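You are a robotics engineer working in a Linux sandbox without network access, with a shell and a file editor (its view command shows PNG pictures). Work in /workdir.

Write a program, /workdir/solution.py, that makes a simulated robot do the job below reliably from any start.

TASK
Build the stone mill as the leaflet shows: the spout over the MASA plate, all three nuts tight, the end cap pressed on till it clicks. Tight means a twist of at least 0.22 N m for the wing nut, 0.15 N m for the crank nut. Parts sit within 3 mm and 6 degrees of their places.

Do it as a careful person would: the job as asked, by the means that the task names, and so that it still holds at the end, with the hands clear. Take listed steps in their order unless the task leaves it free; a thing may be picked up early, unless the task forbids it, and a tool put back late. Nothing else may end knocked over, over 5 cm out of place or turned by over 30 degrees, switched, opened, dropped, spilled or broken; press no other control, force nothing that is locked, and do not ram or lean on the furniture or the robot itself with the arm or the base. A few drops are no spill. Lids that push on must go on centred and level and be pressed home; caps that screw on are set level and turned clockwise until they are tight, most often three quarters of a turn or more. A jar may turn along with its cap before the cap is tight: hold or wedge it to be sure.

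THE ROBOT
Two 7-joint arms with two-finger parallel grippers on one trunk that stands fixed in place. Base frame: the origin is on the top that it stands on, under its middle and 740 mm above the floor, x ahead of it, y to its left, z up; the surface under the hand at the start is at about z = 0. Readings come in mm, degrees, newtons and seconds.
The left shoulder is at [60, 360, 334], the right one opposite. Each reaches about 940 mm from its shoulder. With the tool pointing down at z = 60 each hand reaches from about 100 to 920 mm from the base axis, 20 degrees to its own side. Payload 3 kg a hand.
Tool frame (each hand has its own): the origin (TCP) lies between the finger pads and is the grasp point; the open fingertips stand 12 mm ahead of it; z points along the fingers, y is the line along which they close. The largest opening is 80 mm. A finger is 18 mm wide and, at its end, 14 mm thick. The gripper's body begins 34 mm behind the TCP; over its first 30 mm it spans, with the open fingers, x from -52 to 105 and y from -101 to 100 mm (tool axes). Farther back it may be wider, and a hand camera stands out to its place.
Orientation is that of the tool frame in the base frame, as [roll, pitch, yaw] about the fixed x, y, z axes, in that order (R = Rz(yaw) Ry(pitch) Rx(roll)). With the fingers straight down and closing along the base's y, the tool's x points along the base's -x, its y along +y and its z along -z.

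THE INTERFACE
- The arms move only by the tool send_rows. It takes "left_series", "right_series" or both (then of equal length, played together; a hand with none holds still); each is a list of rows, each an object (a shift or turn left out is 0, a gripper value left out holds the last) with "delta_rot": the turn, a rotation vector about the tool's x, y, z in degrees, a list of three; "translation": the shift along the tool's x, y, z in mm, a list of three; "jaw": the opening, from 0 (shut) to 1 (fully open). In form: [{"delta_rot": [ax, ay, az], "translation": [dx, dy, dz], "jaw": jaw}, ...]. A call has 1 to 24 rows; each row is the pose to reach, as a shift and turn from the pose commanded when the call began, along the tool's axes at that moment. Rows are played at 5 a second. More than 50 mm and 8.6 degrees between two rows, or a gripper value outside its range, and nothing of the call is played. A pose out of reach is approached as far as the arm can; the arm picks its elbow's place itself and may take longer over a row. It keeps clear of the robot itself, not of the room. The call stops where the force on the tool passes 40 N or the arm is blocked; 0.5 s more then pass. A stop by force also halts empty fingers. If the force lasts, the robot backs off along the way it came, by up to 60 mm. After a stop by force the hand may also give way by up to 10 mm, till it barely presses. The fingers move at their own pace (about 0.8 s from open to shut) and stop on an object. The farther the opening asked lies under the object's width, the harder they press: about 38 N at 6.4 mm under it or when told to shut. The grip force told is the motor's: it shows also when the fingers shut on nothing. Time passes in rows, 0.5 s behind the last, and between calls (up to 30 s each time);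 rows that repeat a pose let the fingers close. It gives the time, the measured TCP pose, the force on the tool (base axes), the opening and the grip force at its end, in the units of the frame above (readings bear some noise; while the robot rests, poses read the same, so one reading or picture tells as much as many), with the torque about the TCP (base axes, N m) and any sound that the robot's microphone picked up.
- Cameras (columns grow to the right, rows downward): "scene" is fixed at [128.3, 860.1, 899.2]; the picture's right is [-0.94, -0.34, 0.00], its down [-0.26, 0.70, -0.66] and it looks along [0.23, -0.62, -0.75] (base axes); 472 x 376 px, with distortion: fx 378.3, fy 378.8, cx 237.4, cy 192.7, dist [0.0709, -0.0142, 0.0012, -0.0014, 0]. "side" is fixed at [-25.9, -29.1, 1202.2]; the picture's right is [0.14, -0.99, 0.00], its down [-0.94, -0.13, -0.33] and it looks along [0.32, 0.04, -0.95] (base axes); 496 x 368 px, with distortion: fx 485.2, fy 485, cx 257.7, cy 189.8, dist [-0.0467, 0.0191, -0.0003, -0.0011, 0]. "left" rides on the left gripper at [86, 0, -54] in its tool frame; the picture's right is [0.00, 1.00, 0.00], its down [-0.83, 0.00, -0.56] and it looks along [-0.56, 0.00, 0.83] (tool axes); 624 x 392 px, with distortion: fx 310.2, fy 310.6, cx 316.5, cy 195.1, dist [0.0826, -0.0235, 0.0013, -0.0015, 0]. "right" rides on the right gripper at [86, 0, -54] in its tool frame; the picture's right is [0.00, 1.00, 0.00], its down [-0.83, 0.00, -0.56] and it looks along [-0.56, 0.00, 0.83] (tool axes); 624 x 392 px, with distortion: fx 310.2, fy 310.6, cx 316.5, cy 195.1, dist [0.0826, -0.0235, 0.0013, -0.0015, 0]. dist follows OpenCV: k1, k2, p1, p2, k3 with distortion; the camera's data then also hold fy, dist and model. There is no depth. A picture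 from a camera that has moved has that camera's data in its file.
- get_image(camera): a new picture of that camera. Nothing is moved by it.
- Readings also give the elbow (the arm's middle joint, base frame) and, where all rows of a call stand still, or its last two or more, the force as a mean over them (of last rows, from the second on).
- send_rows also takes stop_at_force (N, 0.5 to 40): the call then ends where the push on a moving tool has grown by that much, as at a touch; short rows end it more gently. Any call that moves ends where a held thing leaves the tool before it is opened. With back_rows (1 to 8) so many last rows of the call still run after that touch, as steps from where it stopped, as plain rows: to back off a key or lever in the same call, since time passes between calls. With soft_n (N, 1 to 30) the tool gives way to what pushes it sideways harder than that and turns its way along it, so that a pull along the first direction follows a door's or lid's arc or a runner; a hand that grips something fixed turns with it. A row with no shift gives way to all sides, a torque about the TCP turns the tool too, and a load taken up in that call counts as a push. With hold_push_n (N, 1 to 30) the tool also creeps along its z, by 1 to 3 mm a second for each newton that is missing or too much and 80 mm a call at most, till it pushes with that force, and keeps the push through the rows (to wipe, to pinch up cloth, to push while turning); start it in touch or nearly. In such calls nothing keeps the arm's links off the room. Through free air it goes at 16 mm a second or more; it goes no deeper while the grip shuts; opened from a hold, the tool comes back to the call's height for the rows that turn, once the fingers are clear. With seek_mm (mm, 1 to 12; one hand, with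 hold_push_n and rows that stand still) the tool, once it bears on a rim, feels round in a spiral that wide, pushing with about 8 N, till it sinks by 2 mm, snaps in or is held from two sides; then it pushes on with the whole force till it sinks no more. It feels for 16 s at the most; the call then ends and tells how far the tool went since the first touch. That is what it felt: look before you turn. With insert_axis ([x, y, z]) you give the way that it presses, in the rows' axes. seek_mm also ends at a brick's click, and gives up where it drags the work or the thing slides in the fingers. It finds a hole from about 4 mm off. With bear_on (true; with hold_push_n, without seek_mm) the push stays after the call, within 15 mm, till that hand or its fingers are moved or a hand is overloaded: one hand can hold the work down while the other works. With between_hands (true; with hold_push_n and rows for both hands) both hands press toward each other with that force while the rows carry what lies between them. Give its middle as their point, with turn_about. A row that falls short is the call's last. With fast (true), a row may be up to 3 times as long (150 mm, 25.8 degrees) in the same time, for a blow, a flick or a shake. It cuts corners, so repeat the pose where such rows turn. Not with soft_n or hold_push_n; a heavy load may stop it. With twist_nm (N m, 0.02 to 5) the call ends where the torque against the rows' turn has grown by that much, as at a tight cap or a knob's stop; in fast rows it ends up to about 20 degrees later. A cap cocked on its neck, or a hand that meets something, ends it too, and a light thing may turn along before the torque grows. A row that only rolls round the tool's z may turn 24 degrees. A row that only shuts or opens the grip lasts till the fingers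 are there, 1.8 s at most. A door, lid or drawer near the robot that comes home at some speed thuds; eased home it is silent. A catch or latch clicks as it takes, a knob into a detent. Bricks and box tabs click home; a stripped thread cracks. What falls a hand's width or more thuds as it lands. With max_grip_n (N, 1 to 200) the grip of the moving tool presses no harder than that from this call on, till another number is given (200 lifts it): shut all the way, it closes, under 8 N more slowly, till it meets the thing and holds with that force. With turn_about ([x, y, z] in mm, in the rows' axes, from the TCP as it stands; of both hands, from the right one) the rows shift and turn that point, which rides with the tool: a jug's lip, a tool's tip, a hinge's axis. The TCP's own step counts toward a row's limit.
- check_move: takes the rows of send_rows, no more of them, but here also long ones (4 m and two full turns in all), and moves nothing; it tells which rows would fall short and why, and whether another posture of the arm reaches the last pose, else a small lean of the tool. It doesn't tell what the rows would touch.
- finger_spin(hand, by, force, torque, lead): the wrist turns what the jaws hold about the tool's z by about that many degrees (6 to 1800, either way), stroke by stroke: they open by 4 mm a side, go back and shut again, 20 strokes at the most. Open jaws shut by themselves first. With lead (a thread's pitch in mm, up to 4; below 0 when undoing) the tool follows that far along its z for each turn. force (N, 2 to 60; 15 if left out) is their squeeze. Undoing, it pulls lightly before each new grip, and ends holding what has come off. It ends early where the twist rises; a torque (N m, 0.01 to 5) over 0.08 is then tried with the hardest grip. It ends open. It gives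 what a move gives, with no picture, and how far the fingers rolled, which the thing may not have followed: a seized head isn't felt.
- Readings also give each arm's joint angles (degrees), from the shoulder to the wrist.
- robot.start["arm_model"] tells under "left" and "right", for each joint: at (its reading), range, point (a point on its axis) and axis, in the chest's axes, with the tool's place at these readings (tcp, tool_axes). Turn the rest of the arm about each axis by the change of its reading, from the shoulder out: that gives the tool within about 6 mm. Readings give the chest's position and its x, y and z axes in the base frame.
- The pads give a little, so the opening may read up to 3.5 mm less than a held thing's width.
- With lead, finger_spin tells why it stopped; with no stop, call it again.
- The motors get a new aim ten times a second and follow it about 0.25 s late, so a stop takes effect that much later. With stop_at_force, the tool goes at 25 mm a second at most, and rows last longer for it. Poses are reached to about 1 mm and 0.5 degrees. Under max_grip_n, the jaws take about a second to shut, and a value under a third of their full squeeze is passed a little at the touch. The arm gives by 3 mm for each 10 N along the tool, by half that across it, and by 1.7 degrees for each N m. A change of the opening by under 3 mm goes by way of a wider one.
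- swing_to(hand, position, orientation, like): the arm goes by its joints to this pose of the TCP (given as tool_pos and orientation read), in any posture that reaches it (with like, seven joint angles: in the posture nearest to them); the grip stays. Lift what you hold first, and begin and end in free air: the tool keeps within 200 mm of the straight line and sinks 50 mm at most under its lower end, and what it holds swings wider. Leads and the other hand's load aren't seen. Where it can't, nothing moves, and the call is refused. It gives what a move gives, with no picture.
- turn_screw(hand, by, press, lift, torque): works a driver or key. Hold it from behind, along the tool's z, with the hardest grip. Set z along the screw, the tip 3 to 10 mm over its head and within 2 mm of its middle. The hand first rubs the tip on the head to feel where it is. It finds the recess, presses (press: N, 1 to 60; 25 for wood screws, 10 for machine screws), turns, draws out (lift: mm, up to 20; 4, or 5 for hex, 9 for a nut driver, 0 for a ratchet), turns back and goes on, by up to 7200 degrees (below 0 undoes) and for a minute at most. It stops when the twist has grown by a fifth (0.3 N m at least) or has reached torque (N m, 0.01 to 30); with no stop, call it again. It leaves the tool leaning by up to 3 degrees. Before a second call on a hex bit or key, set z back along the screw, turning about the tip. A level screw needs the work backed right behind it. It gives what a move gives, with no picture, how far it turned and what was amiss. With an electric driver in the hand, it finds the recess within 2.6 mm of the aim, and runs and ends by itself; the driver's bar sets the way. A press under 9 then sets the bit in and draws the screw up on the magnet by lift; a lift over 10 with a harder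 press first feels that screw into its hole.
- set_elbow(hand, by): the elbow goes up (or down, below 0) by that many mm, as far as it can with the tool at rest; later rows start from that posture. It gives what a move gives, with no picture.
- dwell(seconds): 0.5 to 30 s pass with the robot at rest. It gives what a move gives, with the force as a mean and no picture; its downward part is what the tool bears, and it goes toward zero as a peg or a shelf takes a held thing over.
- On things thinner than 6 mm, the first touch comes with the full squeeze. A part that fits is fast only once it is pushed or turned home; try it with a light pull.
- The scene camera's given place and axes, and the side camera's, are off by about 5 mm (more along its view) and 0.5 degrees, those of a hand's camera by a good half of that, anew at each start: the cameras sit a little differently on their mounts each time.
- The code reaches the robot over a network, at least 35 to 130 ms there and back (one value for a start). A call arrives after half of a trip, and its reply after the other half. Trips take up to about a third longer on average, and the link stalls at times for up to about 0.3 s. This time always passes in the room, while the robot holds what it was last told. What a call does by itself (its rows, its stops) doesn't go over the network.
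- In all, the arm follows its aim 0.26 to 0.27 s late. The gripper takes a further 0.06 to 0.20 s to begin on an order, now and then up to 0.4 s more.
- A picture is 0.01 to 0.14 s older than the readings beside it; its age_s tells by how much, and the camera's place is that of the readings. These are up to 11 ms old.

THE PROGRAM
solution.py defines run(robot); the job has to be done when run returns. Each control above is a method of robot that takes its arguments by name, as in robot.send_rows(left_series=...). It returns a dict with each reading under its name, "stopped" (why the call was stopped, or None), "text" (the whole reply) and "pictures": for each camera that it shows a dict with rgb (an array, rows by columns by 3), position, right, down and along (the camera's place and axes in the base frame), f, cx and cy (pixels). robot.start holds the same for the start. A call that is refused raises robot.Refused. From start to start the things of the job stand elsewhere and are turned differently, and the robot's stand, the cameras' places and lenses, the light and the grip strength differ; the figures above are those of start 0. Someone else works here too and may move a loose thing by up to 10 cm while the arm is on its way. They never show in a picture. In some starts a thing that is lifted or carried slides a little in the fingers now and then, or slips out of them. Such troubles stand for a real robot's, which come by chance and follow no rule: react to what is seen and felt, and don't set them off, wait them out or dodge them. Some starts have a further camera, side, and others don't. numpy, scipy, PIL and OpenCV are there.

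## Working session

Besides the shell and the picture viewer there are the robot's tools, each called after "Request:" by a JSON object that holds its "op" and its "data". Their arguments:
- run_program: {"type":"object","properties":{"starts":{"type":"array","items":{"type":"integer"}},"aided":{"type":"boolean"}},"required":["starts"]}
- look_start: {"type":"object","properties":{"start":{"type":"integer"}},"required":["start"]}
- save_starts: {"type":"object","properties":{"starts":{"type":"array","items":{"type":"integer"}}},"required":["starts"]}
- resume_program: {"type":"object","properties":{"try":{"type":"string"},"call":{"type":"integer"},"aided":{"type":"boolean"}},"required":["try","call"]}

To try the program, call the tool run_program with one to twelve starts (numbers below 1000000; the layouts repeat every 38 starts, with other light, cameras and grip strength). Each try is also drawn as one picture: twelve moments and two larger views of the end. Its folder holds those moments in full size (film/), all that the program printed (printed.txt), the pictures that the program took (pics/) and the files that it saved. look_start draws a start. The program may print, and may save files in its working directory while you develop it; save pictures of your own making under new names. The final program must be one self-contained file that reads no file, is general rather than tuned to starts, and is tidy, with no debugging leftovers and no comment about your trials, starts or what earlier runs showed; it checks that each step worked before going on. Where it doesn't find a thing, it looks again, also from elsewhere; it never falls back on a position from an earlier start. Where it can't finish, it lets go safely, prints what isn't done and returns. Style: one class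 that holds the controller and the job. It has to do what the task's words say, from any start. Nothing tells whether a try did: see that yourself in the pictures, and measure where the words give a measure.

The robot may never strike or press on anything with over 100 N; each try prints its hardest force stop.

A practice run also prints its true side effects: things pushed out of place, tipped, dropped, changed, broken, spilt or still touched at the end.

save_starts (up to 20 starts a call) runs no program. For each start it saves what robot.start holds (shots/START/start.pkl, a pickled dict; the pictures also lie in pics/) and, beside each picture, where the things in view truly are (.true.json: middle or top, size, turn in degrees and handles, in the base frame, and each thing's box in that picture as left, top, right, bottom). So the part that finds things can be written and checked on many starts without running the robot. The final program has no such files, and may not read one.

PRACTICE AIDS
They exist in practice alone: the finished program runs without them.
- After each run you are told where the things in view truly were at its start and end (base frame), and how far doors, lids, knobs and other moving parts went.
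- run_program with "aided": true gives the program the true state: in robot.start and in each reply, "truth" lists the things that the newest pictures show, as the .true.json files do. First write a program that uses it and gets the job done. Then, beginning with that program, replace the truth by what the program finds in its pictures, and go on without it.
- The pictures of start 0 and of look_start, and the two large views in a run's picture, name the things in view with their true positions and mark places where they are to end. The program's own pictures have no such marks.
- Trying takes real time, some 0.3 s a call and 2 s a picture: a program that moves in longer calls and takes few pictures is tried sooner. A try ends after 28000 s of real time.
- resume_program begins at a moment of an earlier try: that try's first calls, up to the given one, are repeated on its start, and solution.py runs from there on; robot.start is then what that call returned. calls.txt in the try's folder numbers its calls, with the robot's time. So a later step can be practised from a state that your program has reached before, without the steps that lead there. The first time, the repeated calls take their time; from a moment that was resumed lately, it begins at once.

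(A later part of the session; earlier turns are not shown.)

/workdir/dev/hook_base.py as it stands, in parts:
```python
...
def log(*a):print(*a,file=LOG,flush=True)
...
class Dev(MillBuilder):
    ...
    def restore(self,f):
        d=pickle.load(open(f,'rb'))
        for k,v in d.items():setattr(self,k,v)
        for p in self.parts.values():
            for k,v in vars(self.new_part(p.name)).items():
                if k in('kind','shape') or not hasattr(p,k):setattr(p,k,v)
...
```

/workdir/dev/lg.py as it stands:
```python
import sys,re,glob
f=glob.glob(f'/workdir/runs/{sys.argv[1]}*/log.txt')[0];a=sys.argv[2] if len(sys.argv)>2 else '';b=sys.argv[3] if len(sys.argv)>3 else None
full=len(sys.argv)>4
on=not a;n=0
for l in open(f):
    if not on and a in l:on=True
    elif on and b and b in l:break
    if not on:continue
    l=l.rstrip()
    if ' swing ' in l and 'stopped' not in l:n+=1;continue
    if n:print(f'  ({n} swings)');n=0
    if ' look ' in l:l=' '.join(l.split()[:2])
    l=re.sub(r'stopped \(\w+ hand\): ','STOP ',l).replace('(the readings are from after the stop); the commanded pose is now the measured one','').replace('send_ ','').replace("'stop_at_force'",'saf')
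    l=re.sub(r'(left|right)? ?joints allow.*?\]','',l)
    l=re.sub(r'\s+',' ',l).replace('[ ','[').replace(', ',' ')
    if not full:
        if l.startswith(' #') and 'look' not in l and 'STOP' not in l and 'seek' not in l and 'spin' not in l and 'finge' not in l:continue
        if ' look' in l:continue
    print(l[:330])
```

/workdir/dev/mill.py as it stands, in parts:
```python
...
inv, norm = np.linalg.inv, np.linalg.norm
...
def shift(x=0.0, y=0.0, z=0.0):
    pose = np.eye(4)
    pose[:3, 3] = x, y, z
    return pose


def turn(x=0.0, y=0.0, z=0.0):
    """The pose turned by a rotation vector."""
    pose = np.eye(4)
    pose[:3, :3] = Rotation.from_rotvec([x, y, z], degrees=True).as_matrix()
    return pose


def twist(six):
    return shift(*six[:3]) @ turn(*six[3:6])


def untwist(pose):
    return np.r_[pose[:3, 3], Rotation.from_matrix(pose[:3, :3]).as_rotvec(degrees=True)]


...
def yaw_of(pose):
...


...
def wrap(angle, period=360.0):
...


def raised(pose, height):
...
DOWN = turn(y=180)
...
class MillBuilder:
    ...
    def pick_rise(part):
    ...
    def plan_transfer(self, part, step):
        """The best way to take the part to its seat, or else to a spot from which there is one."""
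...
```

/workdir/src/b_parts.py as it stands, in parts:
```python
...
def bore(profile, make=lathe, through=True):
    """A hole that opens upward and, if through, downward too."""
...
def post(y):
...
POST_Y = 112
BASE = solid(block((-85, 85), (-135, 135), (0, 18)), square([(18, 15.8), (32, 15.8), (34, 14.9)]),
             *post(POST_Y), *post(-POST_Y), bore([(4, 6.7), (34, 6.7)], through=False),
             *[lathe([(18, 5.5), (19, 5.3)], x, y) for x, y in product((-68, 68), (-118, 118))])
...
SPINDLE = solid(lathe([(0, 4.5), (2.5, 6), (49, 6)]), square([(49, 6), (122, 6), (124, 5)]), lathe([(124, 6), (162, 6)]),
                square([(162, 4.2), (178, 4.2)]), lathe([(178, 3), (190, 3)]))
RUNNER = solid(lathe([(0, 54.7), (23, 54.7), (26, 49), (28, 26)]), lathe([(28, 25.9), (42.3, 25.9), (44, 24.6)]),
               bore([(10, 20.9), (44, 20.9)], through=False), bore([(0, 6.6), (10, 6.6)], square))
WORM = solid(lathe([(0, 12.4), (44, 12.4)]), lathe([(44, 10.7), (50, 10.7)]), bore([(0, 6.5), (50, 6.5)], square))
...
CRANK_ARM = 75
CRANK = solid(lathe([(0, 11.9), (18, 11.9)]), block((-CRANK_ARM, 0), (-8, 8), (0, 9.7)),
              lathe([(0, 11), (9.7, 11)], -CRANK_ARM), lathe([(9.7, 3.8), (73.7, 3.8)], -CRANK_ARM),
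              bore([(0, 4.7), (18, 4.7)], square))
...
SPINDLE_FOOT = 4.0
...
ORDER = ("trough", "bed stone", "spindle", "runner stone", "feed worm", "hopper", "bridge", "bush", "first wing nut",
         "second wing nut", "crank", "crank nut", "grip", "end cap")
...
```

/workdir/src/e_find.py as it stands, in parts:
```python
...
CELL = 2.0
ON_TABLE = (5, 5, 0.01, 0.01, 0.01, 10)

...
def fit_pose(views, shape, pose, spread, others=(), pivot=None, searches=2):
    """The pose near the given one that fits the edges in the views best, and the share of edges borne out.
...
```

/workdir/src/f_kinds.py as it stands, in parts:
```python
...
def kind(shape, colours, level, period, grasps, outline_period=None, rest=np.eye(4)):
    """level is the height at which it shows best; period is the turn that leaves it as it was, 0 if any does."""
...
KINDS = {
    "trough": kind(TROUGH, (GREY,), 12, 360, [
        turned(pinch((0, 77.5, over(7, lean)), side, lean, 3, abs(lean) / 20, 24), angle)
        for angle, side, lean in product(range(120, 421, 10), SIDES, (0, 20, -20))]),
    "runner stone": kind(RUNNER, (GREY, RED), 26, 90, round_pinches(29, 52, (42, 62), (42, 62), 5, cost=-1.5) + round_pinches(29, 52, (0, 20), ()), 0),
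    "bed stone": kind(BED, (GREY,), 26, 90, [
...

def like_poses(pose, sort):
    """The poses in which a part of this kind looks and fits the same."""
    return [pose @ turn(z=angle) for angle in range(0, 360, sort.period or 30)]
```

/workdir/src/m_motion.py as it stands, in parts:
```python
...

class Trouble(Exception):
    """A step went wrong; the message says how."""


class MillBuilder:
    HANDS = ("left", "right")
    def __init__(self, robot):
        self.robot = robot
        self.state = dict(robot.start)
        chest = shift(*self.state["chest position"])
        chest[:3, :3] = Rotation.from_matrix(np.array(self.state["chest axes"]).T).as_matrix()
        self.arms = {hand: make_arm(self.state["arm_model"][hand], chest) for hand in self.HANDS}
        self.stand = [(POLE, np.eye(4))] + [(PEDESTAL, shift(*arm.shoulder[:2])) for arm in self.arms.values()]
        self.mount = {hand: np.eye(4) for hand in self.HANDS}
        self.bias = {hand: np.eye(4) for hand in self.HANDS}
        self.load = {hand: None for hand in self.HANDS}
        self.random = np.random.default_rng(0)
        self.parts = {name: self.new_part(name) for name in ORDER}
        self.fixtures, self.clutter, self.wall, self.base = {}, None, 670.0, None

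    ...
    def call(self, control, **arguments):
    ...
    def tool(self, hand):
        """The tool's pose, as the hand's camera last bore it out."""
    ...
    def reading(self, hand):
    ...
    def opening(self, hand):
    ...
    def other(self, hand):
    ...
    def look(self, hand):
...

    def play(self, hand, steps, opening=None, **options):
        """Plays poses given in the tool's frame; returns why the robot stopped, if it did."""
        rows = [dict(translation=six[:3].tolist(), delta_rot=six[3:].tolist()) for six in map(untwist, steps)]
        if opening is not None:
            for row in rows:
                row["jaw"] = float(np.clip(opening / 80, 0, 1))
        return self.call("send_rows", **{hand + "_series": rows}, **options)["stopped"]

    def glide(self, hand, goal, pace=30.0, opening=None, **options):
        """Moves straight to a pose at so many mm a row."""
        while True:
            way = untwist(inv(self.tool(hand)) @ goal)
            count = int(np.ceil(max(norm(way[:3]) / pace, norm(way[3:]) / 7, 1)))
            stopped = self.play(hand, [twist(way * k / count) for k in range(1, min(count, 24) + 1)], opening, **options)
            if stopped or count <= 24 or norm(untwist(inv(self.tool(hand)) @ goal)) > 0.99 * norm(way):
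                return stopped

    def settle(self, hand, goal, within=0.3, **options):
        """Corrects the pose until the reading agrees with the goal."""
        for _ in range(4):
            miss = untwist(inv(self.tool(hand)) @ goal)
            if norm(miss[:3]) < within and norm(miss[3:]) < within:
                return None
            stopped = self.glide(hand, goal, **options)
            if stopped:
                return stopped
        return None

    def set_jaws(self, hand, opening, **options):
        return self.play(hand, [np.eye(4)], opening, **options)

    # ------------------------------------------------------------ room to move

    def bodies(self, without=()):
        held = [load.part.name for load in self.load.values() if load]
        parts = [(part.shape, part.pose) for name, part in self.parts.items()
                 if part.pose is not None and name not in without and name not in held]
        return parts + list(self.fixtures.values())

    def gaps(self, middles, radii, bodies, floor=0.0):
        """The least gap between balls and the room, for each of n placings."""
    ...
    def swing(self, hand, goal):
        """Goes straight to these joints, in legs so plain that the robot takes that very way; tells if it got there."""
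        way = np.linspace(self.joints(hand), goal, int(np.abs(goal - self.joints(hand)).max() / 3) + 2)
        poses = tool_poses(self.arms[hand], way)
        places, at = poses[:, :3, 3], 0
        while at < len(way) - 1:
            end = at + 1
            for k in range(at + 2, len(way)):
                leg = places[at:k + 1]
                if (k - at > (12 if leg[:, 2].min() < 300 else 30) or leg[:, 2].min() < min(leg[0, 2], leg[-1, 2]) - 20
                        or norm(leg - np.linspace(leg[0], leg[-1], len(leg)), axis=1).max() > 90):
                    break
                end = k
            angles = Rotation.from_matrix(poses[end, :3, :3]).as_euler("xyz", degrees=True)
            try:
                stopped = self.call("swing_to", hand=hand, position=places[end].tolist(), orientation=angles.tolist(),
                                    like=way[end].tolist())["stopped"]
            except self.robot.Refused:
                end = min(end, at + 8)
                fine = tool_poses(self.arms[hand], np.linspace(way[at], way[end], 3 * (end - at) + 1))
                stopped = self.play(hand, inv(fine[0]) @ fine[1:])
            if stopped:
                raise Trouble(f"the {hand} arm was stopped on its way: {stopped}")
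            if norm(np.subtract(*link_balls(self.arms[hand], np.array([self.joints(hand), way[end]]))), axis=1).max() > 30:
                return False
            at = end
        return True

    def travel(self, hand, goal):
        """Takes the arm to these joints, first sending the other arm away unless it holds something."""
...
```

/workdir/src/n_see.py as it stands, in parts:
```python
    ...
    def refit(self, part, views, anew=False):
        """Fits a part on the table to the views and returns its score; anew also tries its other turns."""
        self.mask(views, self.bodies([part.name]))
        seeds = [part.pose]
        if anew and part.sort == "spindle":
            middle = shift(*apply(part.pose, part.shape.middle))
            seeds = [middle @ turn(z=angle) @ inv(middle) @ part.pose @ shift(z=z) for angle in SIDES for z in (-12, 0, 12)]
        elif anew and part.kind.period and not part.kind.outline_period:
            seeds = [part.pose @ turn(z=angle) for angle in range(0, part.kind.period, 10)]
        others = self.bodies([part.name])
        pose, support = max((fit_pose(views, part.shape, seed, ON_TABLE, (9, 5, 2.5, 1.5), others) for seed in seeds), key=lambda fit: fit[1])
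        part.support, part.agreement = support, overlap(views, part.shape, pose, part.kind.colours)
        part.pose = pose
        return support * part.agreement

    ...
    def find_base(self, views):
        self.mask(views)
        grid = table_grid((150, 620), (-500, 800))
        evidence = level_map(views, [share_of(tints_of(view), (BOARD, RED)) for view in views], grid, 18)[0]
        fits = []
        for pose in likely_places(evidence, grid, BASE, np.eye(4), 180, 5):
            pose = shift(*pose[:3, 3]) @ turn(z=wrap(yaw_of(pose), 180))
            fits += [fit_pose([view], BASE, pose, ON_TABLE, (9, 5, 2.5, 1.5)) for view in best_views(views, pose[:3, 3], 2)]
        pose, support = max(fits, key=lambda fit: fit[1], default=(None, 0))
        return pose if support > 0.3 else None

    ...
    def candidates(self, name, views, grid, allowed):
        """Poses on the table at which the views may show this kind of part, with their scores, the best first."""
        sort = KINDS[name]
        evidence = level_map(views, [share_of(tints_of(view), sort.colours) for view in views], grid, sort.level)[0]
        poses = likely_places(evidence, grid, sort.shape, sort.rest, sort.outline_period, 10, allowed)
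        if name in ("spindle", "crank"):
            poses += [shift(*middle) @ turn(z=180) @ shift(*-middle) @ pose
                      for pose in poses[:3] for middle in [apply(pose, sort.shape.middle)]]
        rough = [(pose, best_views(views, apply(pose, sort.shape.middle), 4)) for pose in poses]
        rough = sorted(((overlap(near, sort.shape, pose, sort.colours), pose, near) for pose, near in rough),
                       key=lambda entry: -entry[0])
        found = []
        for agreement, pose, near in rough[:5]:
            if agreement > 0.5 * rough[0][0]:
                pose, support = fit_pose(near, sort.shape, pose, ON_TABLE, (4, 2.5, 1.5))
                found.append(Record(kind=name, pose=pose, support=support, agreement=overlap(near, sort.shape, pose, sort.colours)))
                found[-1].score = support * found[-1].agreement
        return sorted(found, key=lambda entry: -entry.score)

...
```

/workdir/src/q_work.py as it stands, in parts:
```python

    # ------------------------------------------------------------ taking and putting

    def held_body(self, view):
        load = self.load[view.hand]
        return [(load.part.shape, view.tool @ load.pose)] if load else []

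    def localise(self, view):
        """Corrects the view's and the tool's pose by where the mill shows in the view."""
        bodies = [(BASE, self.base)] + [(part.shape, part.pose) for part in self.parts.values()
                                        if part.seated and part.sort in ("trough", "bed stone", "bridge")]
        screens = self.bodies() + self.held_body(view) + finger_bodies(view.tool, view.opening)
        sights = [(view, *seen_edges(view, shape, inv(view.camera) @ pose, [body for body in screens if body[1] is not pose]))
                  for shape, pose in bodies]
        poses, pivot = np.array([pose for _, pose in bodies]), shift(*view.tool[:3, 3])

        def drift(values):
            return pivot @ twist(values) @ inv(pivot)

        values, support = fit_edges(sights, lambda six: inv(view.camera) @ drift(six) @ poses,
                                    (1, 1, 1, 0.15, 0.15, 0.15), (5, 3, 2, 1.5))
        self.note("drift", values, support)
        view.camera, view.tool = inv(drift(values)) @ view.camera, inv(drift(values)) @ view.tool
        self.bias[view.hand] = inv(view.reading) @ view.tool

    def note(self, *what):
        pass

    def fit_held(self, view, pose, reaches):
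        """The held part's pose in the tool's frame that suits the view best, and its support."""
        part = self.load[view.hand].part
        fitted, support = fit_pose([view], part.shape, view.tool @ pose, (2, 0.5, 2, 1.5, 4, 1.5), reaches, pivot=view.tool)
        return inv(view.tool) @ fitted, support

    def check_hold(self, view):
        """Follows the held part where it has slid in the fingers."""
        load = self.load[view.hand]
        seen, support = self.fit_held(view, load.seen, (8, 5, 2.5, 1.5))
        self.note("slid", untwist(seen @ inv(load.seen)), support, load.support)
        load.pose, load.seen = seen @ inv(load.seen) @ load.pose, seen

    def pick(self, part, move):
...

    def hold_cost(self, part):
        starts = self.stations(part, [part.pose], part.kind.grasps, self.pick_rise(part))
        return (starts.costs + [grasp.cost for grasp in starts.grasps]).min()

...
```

View /workdir/v/a.png

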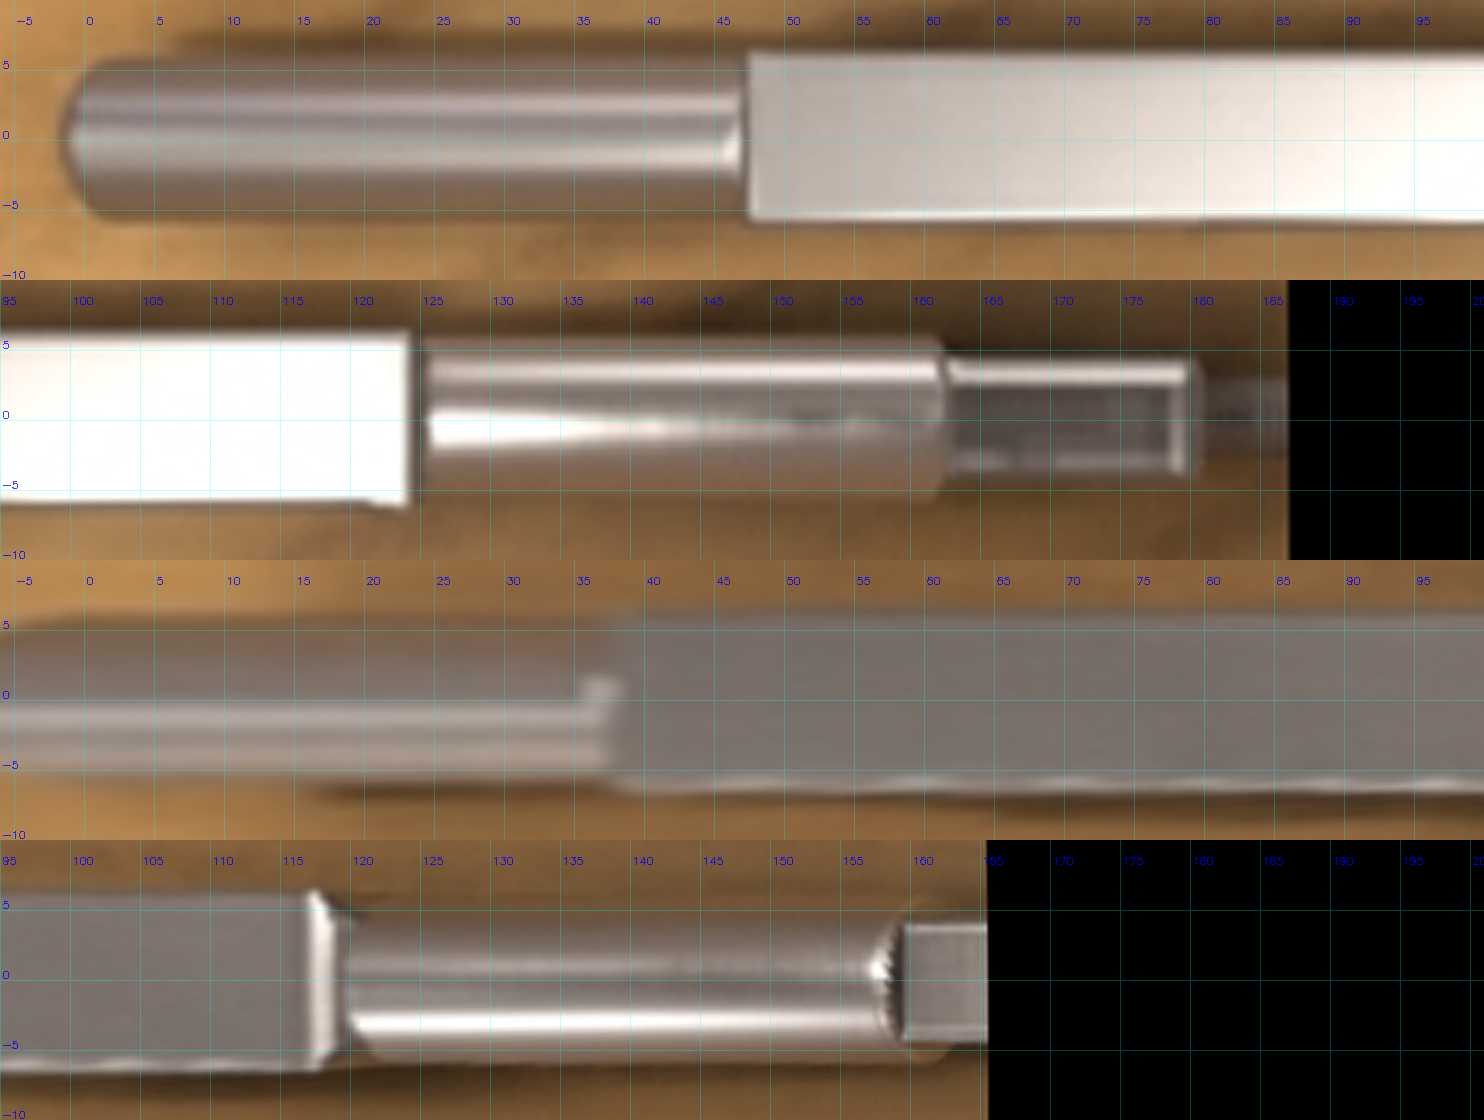

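View /workdir/v/b.png

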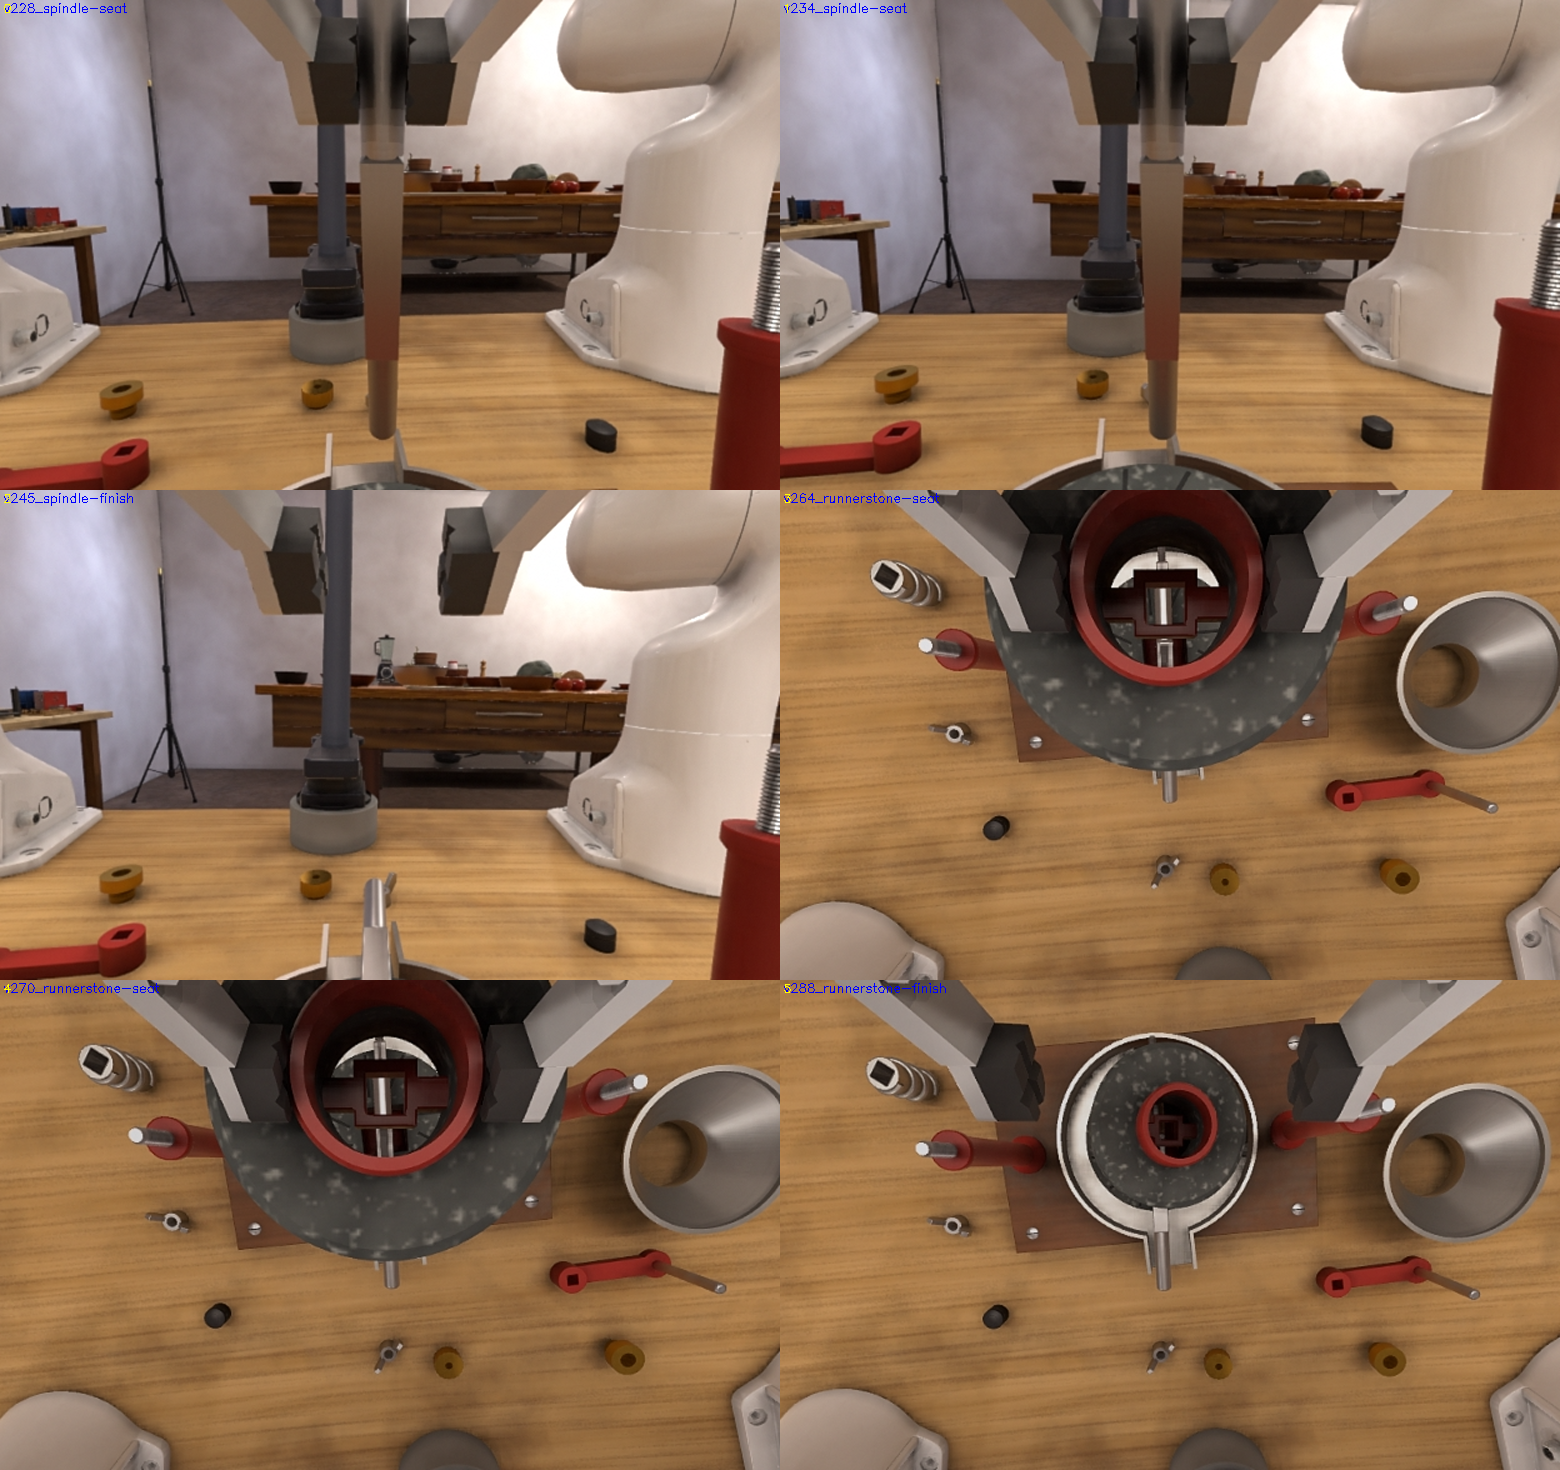

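```bash
cd /workdir; python3 - <<'E'
import re
s=open('src/m_motion.py').read()
s=s.replace('''class Trouble(Exception):
    """A step went wrong; the message says how."""


class MillBuilder:''','''Trouble = RuntimeError


class MillBuilder:''')
s=s.replace("        self.load = {hand: None","        self.aim = {hand: self.reading(hand) for hand in self.HANDS}\n        self.load = {hand: None")
old=s[s.index("    def play("):s.index("    def set_jaws")]
new='''    def play(self, hand, steps, opening=None, **options):
        """Plays poses given from the commanded pose; returns why the robot stopped, if it did."""
        rows = [dict(translation=six[:3].tolist(), delta_rot=six[3:].tolist()) for six in map(untwist, steps)]
        if opening is not None:
            for row in rows:
                row["jaw"] = float(np.clip(opening / 80, 0, 1))
        stopped = self.call("send_rows", **{hand + "_series": rows}, **options)["stopped"]
        self.expect(hand, None if stopped else self.aim[hand] @ steps[-1])
        return stopped

    def expect(self, hand, aim):
        """Keeps track of the commanded pose, which the arm reaches only to a millimetre or so."""
        held = aim is not None and norm(untwist(inv(aim) @ self.reading(hand))) < 5
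        self.aim[hand] = aim if held else self.reading(hand)

    def follow(self, hand, poses, opening=None, **options):
        """Moves through tool poses, one to a row; returns why the robot stopped, if it did."""
        for first in range(0, len(poses), 24):
            some = np.array(poses[first:first + 24])
            stopped = self.play(hand, inv(self.aim[hand] @ self.bias[hand]) @ some, opening, **options)
            self.check_load(hand)
            if stopped:
                return stopped
            if norm(untwist(inv(self.tool(hand)) @ some[-1])) > 7:
                raise Trouble(f"the {hand} arm fell short of its aim")
        return None

    def glide(self, hand, goal, pace=30.0, opening=None, **options):
        """Moves straight to a pose at so many mm a row."""
        start = self.aim[hand] @ self.bias[hand]
        way = untwist(inv(start) @ goal)
        count = int(np.ceil(max(norm(way[:3]) / pace, norm(way[3:]) / 6, 1)))
        return self.follow(hand, [start @ twist(way * k / count) for k in range(1, count + 1)], opening, **options)

    def check_load(self, hand):
        load = self.load[hand]
        if load and self.opening(hand) < max(load.opening - 6, load.opening / 3):
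            load.part.pose, self.load[hand] = self.tool(hand) @ load.pose, None
            raise Trouble(f"the {load.part.name} slipped out of the fingers")

'''
s=s.replace(old,new)
s=s.replace('''                                    like=way[end].tolist())["stopped"]
''','''                                    like=way[end].tolist())["stopped"]
                self.expect(hand, None if stopped else poses[end])
''')
s=s.replace('''            if stopped:
                raise Trouble(f"the {hand} arm was stopped''','''            self.check_load(hand)
            if stopped:
                raise Trouble(f"the {hand} arm was stopped''')
open('src/m_motion.py','w').write(s)

s=open('src/n_see.py').read()
s=s.replace("fit_pose([view], BASE, pose, ON_TABLE, (9, 5, 2.5, 1.5))","fit_pose([view], BASE, pose, ON_TABLE)")
s=s.replace("fit_pose(views, part.shape, seed, ON_TABLE, (9, 5, 2.5, 1.5), others)","fit_pose(views, part.shape, seed, ON_TABLE, others)")
s=s.replace("fit_pose(near, sort.shape, pose, ON_TABLE, (4, 2.5, 1.5))","fit_pose(near, sort.shape, pose, ON_TABLE, searches=1)")
open('src/n_see.py','w').write(s)
s=open('src/e_find.py').read()
s=s.replace("ON_TABLE = (5, 5, 0.01, 0.01, 0.01, 10)","ON_TABLE = (3, 3, 0.01, 0.01, 0.01, 5)")
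open('src/e_find.py','w').write(s)
s=open('src/b_parts.py').read()
s=s.replace("bore([(10, 20.9), (44, 20.9)], through=False), bore([(0, 6.6), (10, 6.6)], square))","bore([(10, 20.9), (44, 20.9)], through=False), bore([(0, 6.6), (10, 6.6)], square))")
open('src/b_parts.py','w').write(s)
E
cat > src/p_steps.py <<'E'

    # ------------------------------------------------------------ where each part belongs

    def on_spindle(self, height):
        """The pose on the spindle's axis at this height; the spindle leans until the bush is in."""
        spindle = self.parts["spindle"]
        return (spindle.pose if spindle.seated else raised(self.base, SPINDLE_FOOT)) @ shift(z=height - SPINDLE_FOOT)

    def step_for(self, part):
        """The poses in which the part is let go, and the way down to them from where it first meets its mate.

        The way is a list of points that rise; short tells how far the part slides on by itself.
        """
        name, mill, top = part.sort, self.base, SPINDLE_FOOT + SPINDLE.high[2]
        runner, crank = self.parts["runner stone"], self.parts["crank"]
        short = {"runner stone": 7, "feed worm": 6}.get(name, 0)
        if name == "wing nut":
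            taken = [other.pose[:3, 3] for other in self.parts.values() if other.sort == name and other.seated]
            posts = [mill @ shift(0, y, 163) for y in (POST_Y, -POST_Y)]
            seat = next(post for post in posts if all(norm(post[:3, 3] - place) > 50 for place in taken))
            way = [seat @ shift(z=2)]
        elif name in ("grip", "end cap"):
            pin = crank.pose @ shift(-CRANK_ARM)
            seat, way = pin @ shift(z=9.7 if name == "grip" else 70), [pin @ shift(z=CRANK.high[2])]
        elif name in ("trough", "bed stone", "spindle"):
            height, entry = {"trough": (18, 34), "bed stone": (21.5, 42), "spindle": (SPINDLE_FOOT, 52)}[name]
            seat, way = raised(mill, height), [raised(mill, entry)]
        elif name == "hopper":
            seat = shift(*runner.pose[:2, 3], 79.5)
            way = [raised(seat, top - 79.5)]
        elif name == "bridge":
            seat, way = raised(mill, 140) @ turn(z=90), [raised(mill, 168), self.on_spindle(184), self.on_spindle(top)]
        elif name == "bush":
            seat, way = raised(mill, 140), [raised(mill, 154), self.on_spindle(160), self.on_spindle(top)]
        else:
            height = {"runner stone": 51.5, "feed worm": 61.5, "crank": SPINDLE_FOOT + 162, "crank nut": top - 2}[name]
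            seat, way = self.on_spindle(height + short), [self.on_spindle(top)]
        period = {"spindle": 5, "crank": 90, "wing nut": 15}.get(name, part.kind.period or 15)
        way = np.array([pose[:3, 3] for pose in [seat] + way])
        return Record(poses=[seat @ turn(z=angle) for angle in range(0, 360, period)], way=way, short=short,
                      rise=way[-1, 2] + 14 - seat[2, 3])
E
python3 - <<'E'
s=open('/workdir/src/q_work.py').read()
tail=s[s.index("    def hold_cost"):]
head='''
    # ------------------------------------------------------------ taking and putting

    def note(self, *what):
        pass

    def held_body(self, view):
        load = self.load[view.hand]
        return [(load.part.shape, view.tool @ load.pose)] if load else []

    def localise(self, view):
        """Corrects the view's and the tool's pose by where the base shows in the view."""
        screens = [body for body in self.bodies() if body[0] is not BASE] + self.held_body(view)
        base, support = fit_pose([view], BASE, self.base, (0.6, 0.6, 0.4, 0.1, 0.1, 0.1), screens, shift(*view.tool[:3, 3]), 0)
        self.note("drift", untwist(inv(self.base) @ base), support)
        view.camera, view.tool = self.base @ inv(base) @ view.camera, self.base @ inv(base) @ view.tool
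        self.bias[view.hand] = inv(view.reading) @ view.tool

    def fit_held(self, view, pose, spread, searches):
        """The held part's pose in the tool's frame that suits the view best, and its support."""
        shape = self.load[view.hand].part.shape
        fitted, support = fit_pose([view], shape, view.tool @ pose, spread, pivot=view.tool, searches=searches)
        return inv(view.tool) @ fitted, support

    def check_hold(self, view):
        """Follows the held part where it has slid in the fingers."""
        load = self.load[view.hand]
        near, support = self.fit_held(view, load.seen, SNUG, 1)
        far, far_support = self.fit_held(view, load.seen, (3, 0.5, 3, 1.5, 5, 2), 2)
        self.note("slid", untwist(near @ inv(load.seen)), support, untwist(far @ inv(load.seen)), far_support, load.support)
        seen = far if far_support > 1.2 * support + 0.02 else near
        load.pose, load.seen = seen @ inv(load.seen) @ load.pose, seen

    def pick(self, part, move):
        hand, grasp = move.hand, move.grasp
        self.set_jaws(hand, grasp.opening)
        self.travel(hand, move.pick_joints)
        rise, before = self.pick_rise(part), part.pose
        score = self.refit(part, [self.look(hand)])
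        self.note("hover fit", untwist(inv(before) @ part.pose), score)
        goal = part.pose @ grasp.pose
        self.glide(hand, raised(goal, rise))
        stopped = self.glide(hand, raised(goal, 8), 5, stop_at_force=6) or self.glide(hand, goal, 1.5, stop_at_force=4)
        self.set_jaws(hand, 0)
        view, before = self.look(hand), part.pose
        score = self.refit(part, [view])
        self.note("closed fit", untwist(inv(before) @ part.pose), score, self.opening(hand), grasp.width)
        load = self.load[hand] = Record(part=part, pose=inv(view.tool) @ part.pose, grasp=grasp, opening=self.opening(hand))
        load.seen, load.support = self.fit_held(view, load.pose, SNUG, 0)
        self.note("grasp", untwist(load.pose @ grasp.pose), untwist(load.seen @ inv(load.pose)))
        self.glide(hand, raised(self.tool(hand), rise), 12)

    def holding(self, hand, pose):
        """The tool pose that puts the held part at this pose."""
        return pose @ inv(self.load[hand].pose)

    def carried(self, hand):
        return self.tool(hand) @ self.load[hand].pose

    def release(self, hand, rise):
        load = self.load[hand]
        load.part.pose, self.load[hand] = self.carried(hand), None
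        self.set_jaws(hand, load.grasp.opening)
        self.glide(hand, raised(self.tool(hand), rise), 15)

    def put_down(self, part, move):
        hand = move.hand
        self.travel(hand, move.place_joints)
        self.check_hold(self.look(hand))
        self.glide(hand, self.holding(hand, raised(move.pose, 12)), 15)
        self.glide(hand, self.holding(hand, raised(move.pose, -2)), 1, stop_at_force=3)
        self.release(hand, self.pick_rise(Record(pose=move.pose, kind=part.kind)))
        part.pose = move.pose
        part.relays += 1
        score = self.refit(part, [self.look(hand)])
        self.note("put down", untwist(inv(move.pose) @ part.pose), score)

    def sight_mate(self, view):
        """Fits the lean and turn of what the held part is to go on."""
        spindle, crank = self.parts["spindle"], self.parts["crank"]
        if crank.seated:
            mate, spread = crank, (0.5, 0.5, 0.3, 0.7, 0.7, 6)
        elif spindle.seated:
            mate, spread = spindle, (0.3, 0.3, 0.1, 1.2, 1.2, 4)
        else:
            return
        before = mate.pose
        mate.pose, support = fit_pose([view], mate.shape, mate.pose, spread, self.bodies([mate.name]) + self.held_body(view))
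        self.note("mate", untwist(inv(before) @ mate.pose), untwist(inv(self.base) @ mate.pose), support)

    def feel_in(self, hand, seat, way):
        """Lowers the held part along its way. Where it comes to stand on a rim, it is tried again a little aside."""
        sort = self.load[hand].part.kind
        steps, turns = np.arange(-8, 8.1, 0.5), np.arange(-9, 9.1, 1.5) if sort.square else [0.0]
        offsets = np.stack(np.meshgrid(steps, steps, turns, indexing="ij"), -1)
        scale = np.array([1, 1, np.radians(sort.square)]) / sort.catch

        def pose_at(height, offset):
            x, y = (np.interp(height, way[:, 2], way[:, k]) + offset[k] for k in (0, 1))
            return shift(x, y, height) @ turn(z=offset[2]) @ shift(*-seat[:3, 3]) @ seat

        aim, rim, height = np.zeros(3), np.inf, way[-1, 2] + 4
        for _ in range(40):
            self.glide(hand, self.holding(hand, pose_at(height, aim)), 3)
            heights = np.arange(height - 1, seat[2, 3] - 3.5 * (not sort.short), -1)
            self.follow(hand, [self.holding(hand, pose_at(z, aim)) for z in heights], stop_at_force=3)
            pose = self.carried(hand)
            height = pose[2, 3]
            tried = np.r_[(pose - pose_at(height, np.zeros(3)))[:2, 3], wrap(yaw_of(pose) - yaw_of(seat))]
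            self.note("touch", height - seat[2, 3], tried, self.state[hand + "_force"], self.state[hand + "_moment"])
            if height < seat[2, 3] + 2:
                return
            if height < rim - 3:
                middle = tried if height < way[-1, 2] - 3 and np.isfinite(rim) else 0
                chances, rim = (1 + (((offsets - middle) / (1.5, 1.5, 2.5)) ** 2).sum(-1) / 4) ** -3, height
            chances *= 1 - 0.9 * np.exp(-(((offsets - tried) * scale) ** 2).sum(-1) ** 2)
            aim = offsets.reshape(-1, 3)[ndimage.gaussian_filter(chances, (1.6 * sort.catch, 1.6 * sort.catch, 1), mode="constant").argmax()]
            height += 3.5
            self.glide(hand, raised(self.tool(hand), 3.5), 2)
        raise Trouble(f"the {self.load[hand].part.name} would not go down")

    def seat(self, part, move):
        hand = move.hand
        self.travel(hand, move.place_joints)
        for _ in range(2):
            view = self.look(hand)
            self.localise(view)
            self.check_hold(view)
            self.sight_mate(view)
            step = self.step_for(part)
            seat = min(step.poses, key=lambda pose: norm(untwist(inv(move.pose) @ pose)))
            self.glide(hand, self.holding(hand, shift(*step.way[-1] + (0, 0, 5) - seat[:3, 3]) @ seat), 10)
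        self.feel_in(hand, seat, step.way)
        self.note("seated at", untwist(inv(self.base) @ self.carried(hand)))
        return step, seat

    def finish(self, part, move, step, seat):
        hand = move.hand
        self.release(hand, step.rise)
        part.pose, part.seated = seat @ shift(z=-step.short), True
        view = self.look(hand)
        self.localise(view)
        pose, support = fit_pose([view], part.shape, part.pose, (1.5, 1.5, 1.5, 1, 1, 3), self.bodies([part.name]))
        self.note("lies at", untwist(inv(self.base) @ pose), support)
        part.pose = pose

    def fit_part(self, part):
        while True:
            move = self.plan_transfer(part, self.step_for(part))
            self.note("plan", part.name, move.hand, move.final, move.cost, untwist(move.grasp.pose @ DOWN))
            self.pick(part, move)
            if move.final:
                break
            self.put_down(part, move)
        self.finish(part, move, *self.seat(part, move))

'''
open('/workdir/src/q_work.py','w').write(head+tail)
s=open('/workdir/src/e_find.py').read()
s=s.replace("ON_TABLE = (3, 3, 0.01, 0.01, 0.01, 5)\n","ON_TABLE = (3, 3, 0.01, 0.01, 0.01, 5)\nSNUG = (0.5, 0.3, 0.5, 0.5, 0.7, 0.7)\n")
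open('/workdir/src/e_find.py','w').write(s)
s=open('/workdir/src/f_kinds.py').read()
s=s.replace('''

def like_poses''','''
for name, sort in KINDS.items():
    sort.catch = {"trough": 1.6, "bed stone": 1.6, "spindle": 2.0, "hopper": 1.6}.get(name, 1.0)
    sort.square = {"trough": 16, "bed stone": 16, "runner stone": 6, "feed worm": 6, "crank": 5, "bridge": 112}.get(name, 0)
    sort.short = {"runner stone": 7, "feed worm": 6}.get(name, 0)


def like_poses''')
open('/workdir/src/f_kinds.py','w').write(s)
E
cat > dev/h7.py <<'E'
def run(robot):
    b=Dev(robot);b.restore('/workdir/runs/013_start1/ck_room.pkl')
    try:
        for n in ORDER[:8]:b.fit_part(b.parts[n])
    except Exception:log(traceback.format_exc());print('ERR')
E
dev/mk.sh dev/h7.py
```

```text
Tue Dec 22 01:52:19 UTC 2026
```

Request:
{"op": "resume_program", "data": {"try": "013_start1", "call": 106}}

```text
start 1: the program ran to its end; ended at 532 s after 183 calls; force stops 0; side effects: sm lower is still touched; picture: runs/015_start1/film.png
truly, at the start (base frame, mm): masa trough middle [271.0, 383.0, 12.0], turned 66.0 degrees; bed stone middle [554.0, 335.0, 15.0], turned 154.0 degrees; mill spindle middle [210.0, 45.0, 6.0], turned 95.0 degrees; runner stone middle [450.0, -271.0, 22.0], turned -108.0 degrees; feed worm middle [400.0, 226.0, 25.0], turned -128.0 degrees; corn hopper middle [293.0, -200.0, 27.0], turned 174.0 degrees; mill bridge middle [568.0, -404.0, 6.0], turned 85.0 degrees; bearing bush middle [119.0, -163.0, 11.0], turned -79.0 degrees; mill crank middle [197.0, -157.0, 37.0], turned -87.0 degrees; crank grip middle [423.0, 402.0, 28.0], turned -129.0 degrees; wing nut middle [137.0, 46.0, 11.0], turned 134.0 degrees; wing nut middle [279.0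, 220.0, 11.0], turned -118.0 degrees; crank nut middle [123.0, -8.0, 8.0], turned -14.0 degrees; end cap middle [189.0, 197.0, 8.0], turned -177.0 degrees; stone mill leaflet middle [589.0, 26.0, 133.0], turned -90.0 degrees
truly, at the end (base frame, mm): masa trough middle [320.0, 30.0, 30.0], turned -89.0 degrees; bed stone middle [332.0, 32.0, 53.0], turned -178.0 degrees; mill spindle middle [239.0, -390.0, 6.0], turned -30.0 degrees; runner stone middle [450.0, -271.0, 22.0], turned -108.0 degrees; feed worm middle [400.0, 226.0, 25.0], turned -128.0 degrees; corn hopper middle [293.0, -200.0, 27.0], turned 174.0 degrees; mill bridge middle [568.0, -404.0, 6.0], turned 85.0 degrees; bearing bush middle [119.0, -163.0, 11.0], turned -79.0 degrees; mill crank middle [197.0, -157.0, 37.0], turned -87.0 degrees; crank grip middle [423.0, 402.0, 28.0], turned -129.0 degrees; wing nut middle [137.0, 46.0, 11.0], turned 134.0 degrees; wing nut middle [279.0, 220.0, 11.0], turned -118.0 degrees; crank nut middle [123.0, -8.0, 8.0], turned -14.0 degrees; end cap middle [189.0, 197.0, 8.0], turned -177.0 degrees; stone mill leaflet middle [589.0, 26.0, 133.0], turned -90.0 degrees
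truly, parts that move: pink mailer right lid wing turns from 90 (shut) to 0 (open) degrees: 0 at the start, 0 to 0 on the way, 0 at the end
ERR
```

```bash
cd /workdir; python3 dev/lg.py 015_start1 | grep -v STOP | cut -c1-170 | head -70; tail -3 runs/015_start1/log.txt
```

```text
PART trough
 plan trough right True 1.35 [-59.37 49.82 19.0 0.0 -0.0 50.0]
  (8 swings)
 REFUSED swing_to it found no way there; nothing moved
 REFUSED swing_to it found no way there; nothing moved
 hover fit [0.58 3.48 0.0 0.0 -0.0 1.07] 0.51
 closed fit [-2.35 -3.05 -0.0 0.0 0.0 -3.16] 0.53 3.5 3
 grasp [-1.21 -0.47 0.33 -0.01 -0.24 3.0] [-0.01 -0.01 0.04 -0.05 0.08 -0.02]
  (6 swings)
 drift [-0.2 0.09 -0.02 0.0 0.01 0.0] 0.58
 slid [0.02 0.03 0.05 -0.08 -0.02 0.03] 0.09 [-1.75 -0.04 12.21 -1.09 -2.53 1.24] 0.46 0.65
 drift [-0.1 -0.01 -0.07 0.01 0.01 -0.0] 0.65
 slid [-0.17 0.06 -0.04 -0.05 -0.14 -0.25] 0.24 [-0.12 -0.01 4.96 -1.19 -0.54 -0.32] 0.42 0.65
 touch 3.54 [0.33 0.27 -0.2] [0.6 0.2 -1.3] [0.07 -0.02 0.05]
 touch -3.0 [-0.79 -0.09 0.3] [0.7 0.4 -0.3] [0.12 -0.07 0.05]
 seated at [-0.79 -0.09 15.0 -0.14 0.12 0.3]
 drift [-0.27 0.02 -0.03 0.01 0.01 -0.0] 0.63
 lies at [-1.29 0.24 19.76 0.27 -0.83 0.47] 0.65
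CHECKPOINT trough 142
PART bed stone
 plan bed stone left True 4.23 [0.0 35.5 28.11 -18.82 0.0 179.01]
  (7 swings)
 hover fit [-0.52 0.69 0.0 0.0 0.0 0.38] 0.37
 closed fit [1.01 -0.18 0.0 0.0 -0.0 -2.64] 0.34 37.6 38
 grasp [2.69 -0.23 1.09 -0.43 0.26 2.69] [0.01 -0.02 -0.05 -0.02 0.05 0.01]
  (6 swings)
 drift [0.27 -0.01 -0.04 -0.0 -0.01 -0.01] 0.69
 slid [0.08 0.0 -0.05 -0.01 0.07 -0.07] 0.39 [0.34 -0.03 -1.37 0.06 -0.1 -0.23] 0.55 0.38
 drift [0.29 -0.01 -0.04 -0.0 -0.01 -0.01] 0.85
 slid [-0.02 0.01 -0.02 -0.01 0.04 0.0] 0.54 [-0.28 -0.01 -0.04 0.07 0.07 -0.41] 0.55 0.38
 touch 14.4 [-0.23 0.19 -0.04] [0.3 -0.4 -7.1] [-0.02 0.19 0.02]
 touch 14.16 [0.09 -0.56 0.04] [0.0 -0.5 -5.7] [-0.01 0.24 -0.04]
 touch 11.46 [1.69 0.64 0.04] [-0.6 -0.7 -5.1] [-0.06 0.19 0.0]
 touch 14.26 [-1.79 0.85 0.04] [0.1 0.2 -5.4] [-0.02 0.2 -0.02]
 touch 14.32 [-1.17 -2.07 0.02] [-0.5 0.8 -6.2] [-0.04 0.21 -0.03]
 touch 14.21 [0.93 3.48 0.02] [0.1 -0.3 -5.2] [-0.08 0.17 0.01]
 touch 14.01 [1.33 -1.12 0.02] [0.5 -0.7 -5.6] [-0.01 0.18 0.01]
 touch 11.21 [0.16 1.15 0.06] [0.2 0.5 -5.2] [-0.06 0.2 -0.03]
 touch 11.17 [-0.89 1.07 -0.06] [0.0 0.3 -6.2] [0.01 0.18 0.01]
 touch 14.08 [1.65 1.15 -0.04] [-0.6 1.4 -6.3] [0.0 0.23 0.02]
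 touch 11.17 [0.68 2.97 -0.0] [-0.2 1.0 -5.5] [-0.01 0.23 0.0]
 touch 12.18 [-0.53 -0.02 0.1] [1.2 1.7 -5.1] [0.03 0.19 0.04]
 touch 14.57 [1.58 -1.73 -0.0] [-0.1 -0.4 -5.6] [-0.03 0.22 0.0]
 touch 14.07 [-2.42 2.17 -0.0] [-0.5 1.1 -5.1] [-0.02 0.18 -0.04]
 touch 14.37 [2.91 2.27 -0.06] [-0.3 0.0 -6.1] [-0.02 0.22 0.03]
 touch 13.89 [-1.13 -1.89 -0.0] [0.2 0.6 -4.3] [0.0 0.15 0.01]
 touch 14.12 [-0.57 4.92 0.02] [-0.6 -0.5 -5.8] [-0.02 0.18 -0.01]
 touch 14.2 [0.49 -1.07 4.12] [0.3 0.2 -5.1] [-0.01 0.19 -0.01]
 touch 11.42 [1.22 1.66 -4.18] [-0.1 0.1 -5.8] [0.02 0.16 -0.01]
 touch 13.98 [-0.22 2.63 4.4] [-0.7 1.1 -5.2] [-0.04 0.18 0.03]
 touch 13.94 [-3.89 -1.07 0.18] [0.1 -1.4 -5.8] [-0.04 0.19 -0.04]
 touch 14.14 [3.21 0.43 0.18] [0.5 -0.3 -5.6] [-0.01 0.19 0.03]
 touch 10.91 [-1.41 3.23 -3.28] [-0.1 0.4 -5.3] [0.0 0.22 -0.01]
 touch 13.91 [-0.14 -1.2 -4.34] [0.1 -0.6 -5.9] [0.03 0.19 -0.03]
 touch 13.95 [-3.14 -0.28 2.84] [0.4 -0.3 -6.3] [-0.06 0.17 0.0]
 touch 13.97 [2.58 4.84 0.1] [0.0 -0.1 -5.4] [-0.05 0.16 0.01]
 touch 14.11 [1.08 0.63 4.16] [0.4 -0.3 -4.9] [-0.05 0.19 0.0]
 touch 14.09 [-2.07 0.32 -4.34] [0.6 -0.2 -5.6] [0.01 0.2 -0.02]
 touch 13.75 [-2.22 2.89 2.84] [0.4 0.0 -6.3] [-0.06 0.17 -0.04]
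 touch 13.92 [3.27 0.1 -2.68] [-0.4 0.1 -5.9] [0.0 0.19 -0.04]
 touch 13.93 [0.65 3.55 4.18] [0.1 0.4 -6.0] [-0.01 0.21 0.0]
 touch 12.19 [1.63 2.65 -4.14] [0.5 -1.3 -6.7] [-0.04 0.17 -0.03]
 touch 13.98 [-0.3 0.14 5.99] [0.1 0.7 -5.1] [-0.01 0.2 0.03]
 touch 14.01 [-5.07 2.46 -1.78] [0.8 -0.1 -4.9] [0.01 0.21 -0.01]
 touch 13.82 [2.22 -0.47 -4.08] [0.5 0.5 -5.3] [-0.01 0.2 -0.01]
 touch 14.1 [2.49 1.46 4.02] [0.1 -0.6 -5.9] [-0.03 0.15 0.0]
 touch 13.91 [0.73 -3.82 0.36] [-0.3 1.0 -5.6] [-0.01 0.21 0.0]
 touch 13.98 [2.36 -1.82 2.7] [0.9 0.0 -5.5] [-0.04 0.21 0.0]
 touch 10.95 [-0.01 2.25 -5.76] [0.3 -0.1 -5.6] [0.01 0.19 0.03]
 touch 13.99 [-2.1 4.4 -0.44] [-0.7 -0.9 -5.4] [-0.01 0.18 0.0]
    raise Trouble(f"the {self.load[hand].part.name} would not go down")
RuntimeError: the bed stone would not go down
```

```bash
cd /workdir; sed -n '1,3p;100,150p' runs/015_start1/calls.txt | cut -c1-70 | awk 'NR<4||NR%4==0'; tail -2 runs/015_start1/calls.txt | cut -c1-100; ls -l --time-style=full-iso runs/015_start1/*.pkl runs/013_start1/ck* runs/014_start1/exp.txt | awk '{print $7,$9}' | cut -c1-8,19- | head -30; cd dev; python3 ov.py 015_start1 $(ls ../runs/015_start1 | grep -E '^v.*trough-(pick|seat)' | cut -c2-4 | sed 's/^0*//' | tail -3 | tr '\n' ' ') full s=624 c=3
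```

```text
1 1.7 s swing_to
2 5.1 s swing_to
3 7.5 s swing_to
100 242.9 s send_rows
104 246.5 s send_rows
108 255.0 s swing_to
112 262.2 s swing_to
116 278.2 s send_rows
120 288.2 s send_rows
124 293.8 s send_rows
128 311.1 s swing_to
132 317.8 s send_rows
136 324.3 s send_rows
140 330.2 s send_rows
144 337.9 s swing_to
148 346.5 s swing_to
286 530.7 s send_rows
287 531.7 s send_rows
01:33:01 runs/013_start1/ck_bedstone.pkl
01:26:58 runs/013_start1/ck_room.pkl
01:41:14 runs/013_start1/ck_runnerstone.pkl
01:35:07 runs/013_start1/ck_spindle.pkl
01:24:16 runs/013_start1/ck_survey.pkl
01:31:10 runs/013_start1/ck_trough.pkl
01:46:17 runs/014_start1/exp.txt
01:59:52 runs/015_start1/ck_trough.pkl
01:58:08 runs/015_start1/v118_trough-pick.pkl
01:58:19 runs/015_start1/v123_trough-pick.pkl
01:59:15 runs/015_start1/v131_trough-seat.pkl
01:59:22 runs/015_start1/v133_trough-seat.pkl
01:59:51 runs/015_start1/v142_trough-finish.pkl
02:00:18 runs/015_start1/v151_bedstone-pick.pkl
02:00:30 runs/015_start1/v156_bedstone-pick.pkl
02:00:55 runs/015_start1/v164_bedstone-seat.pkl
02:01:00 runs/015_start1/v166_bedstone-seat.pkl
```

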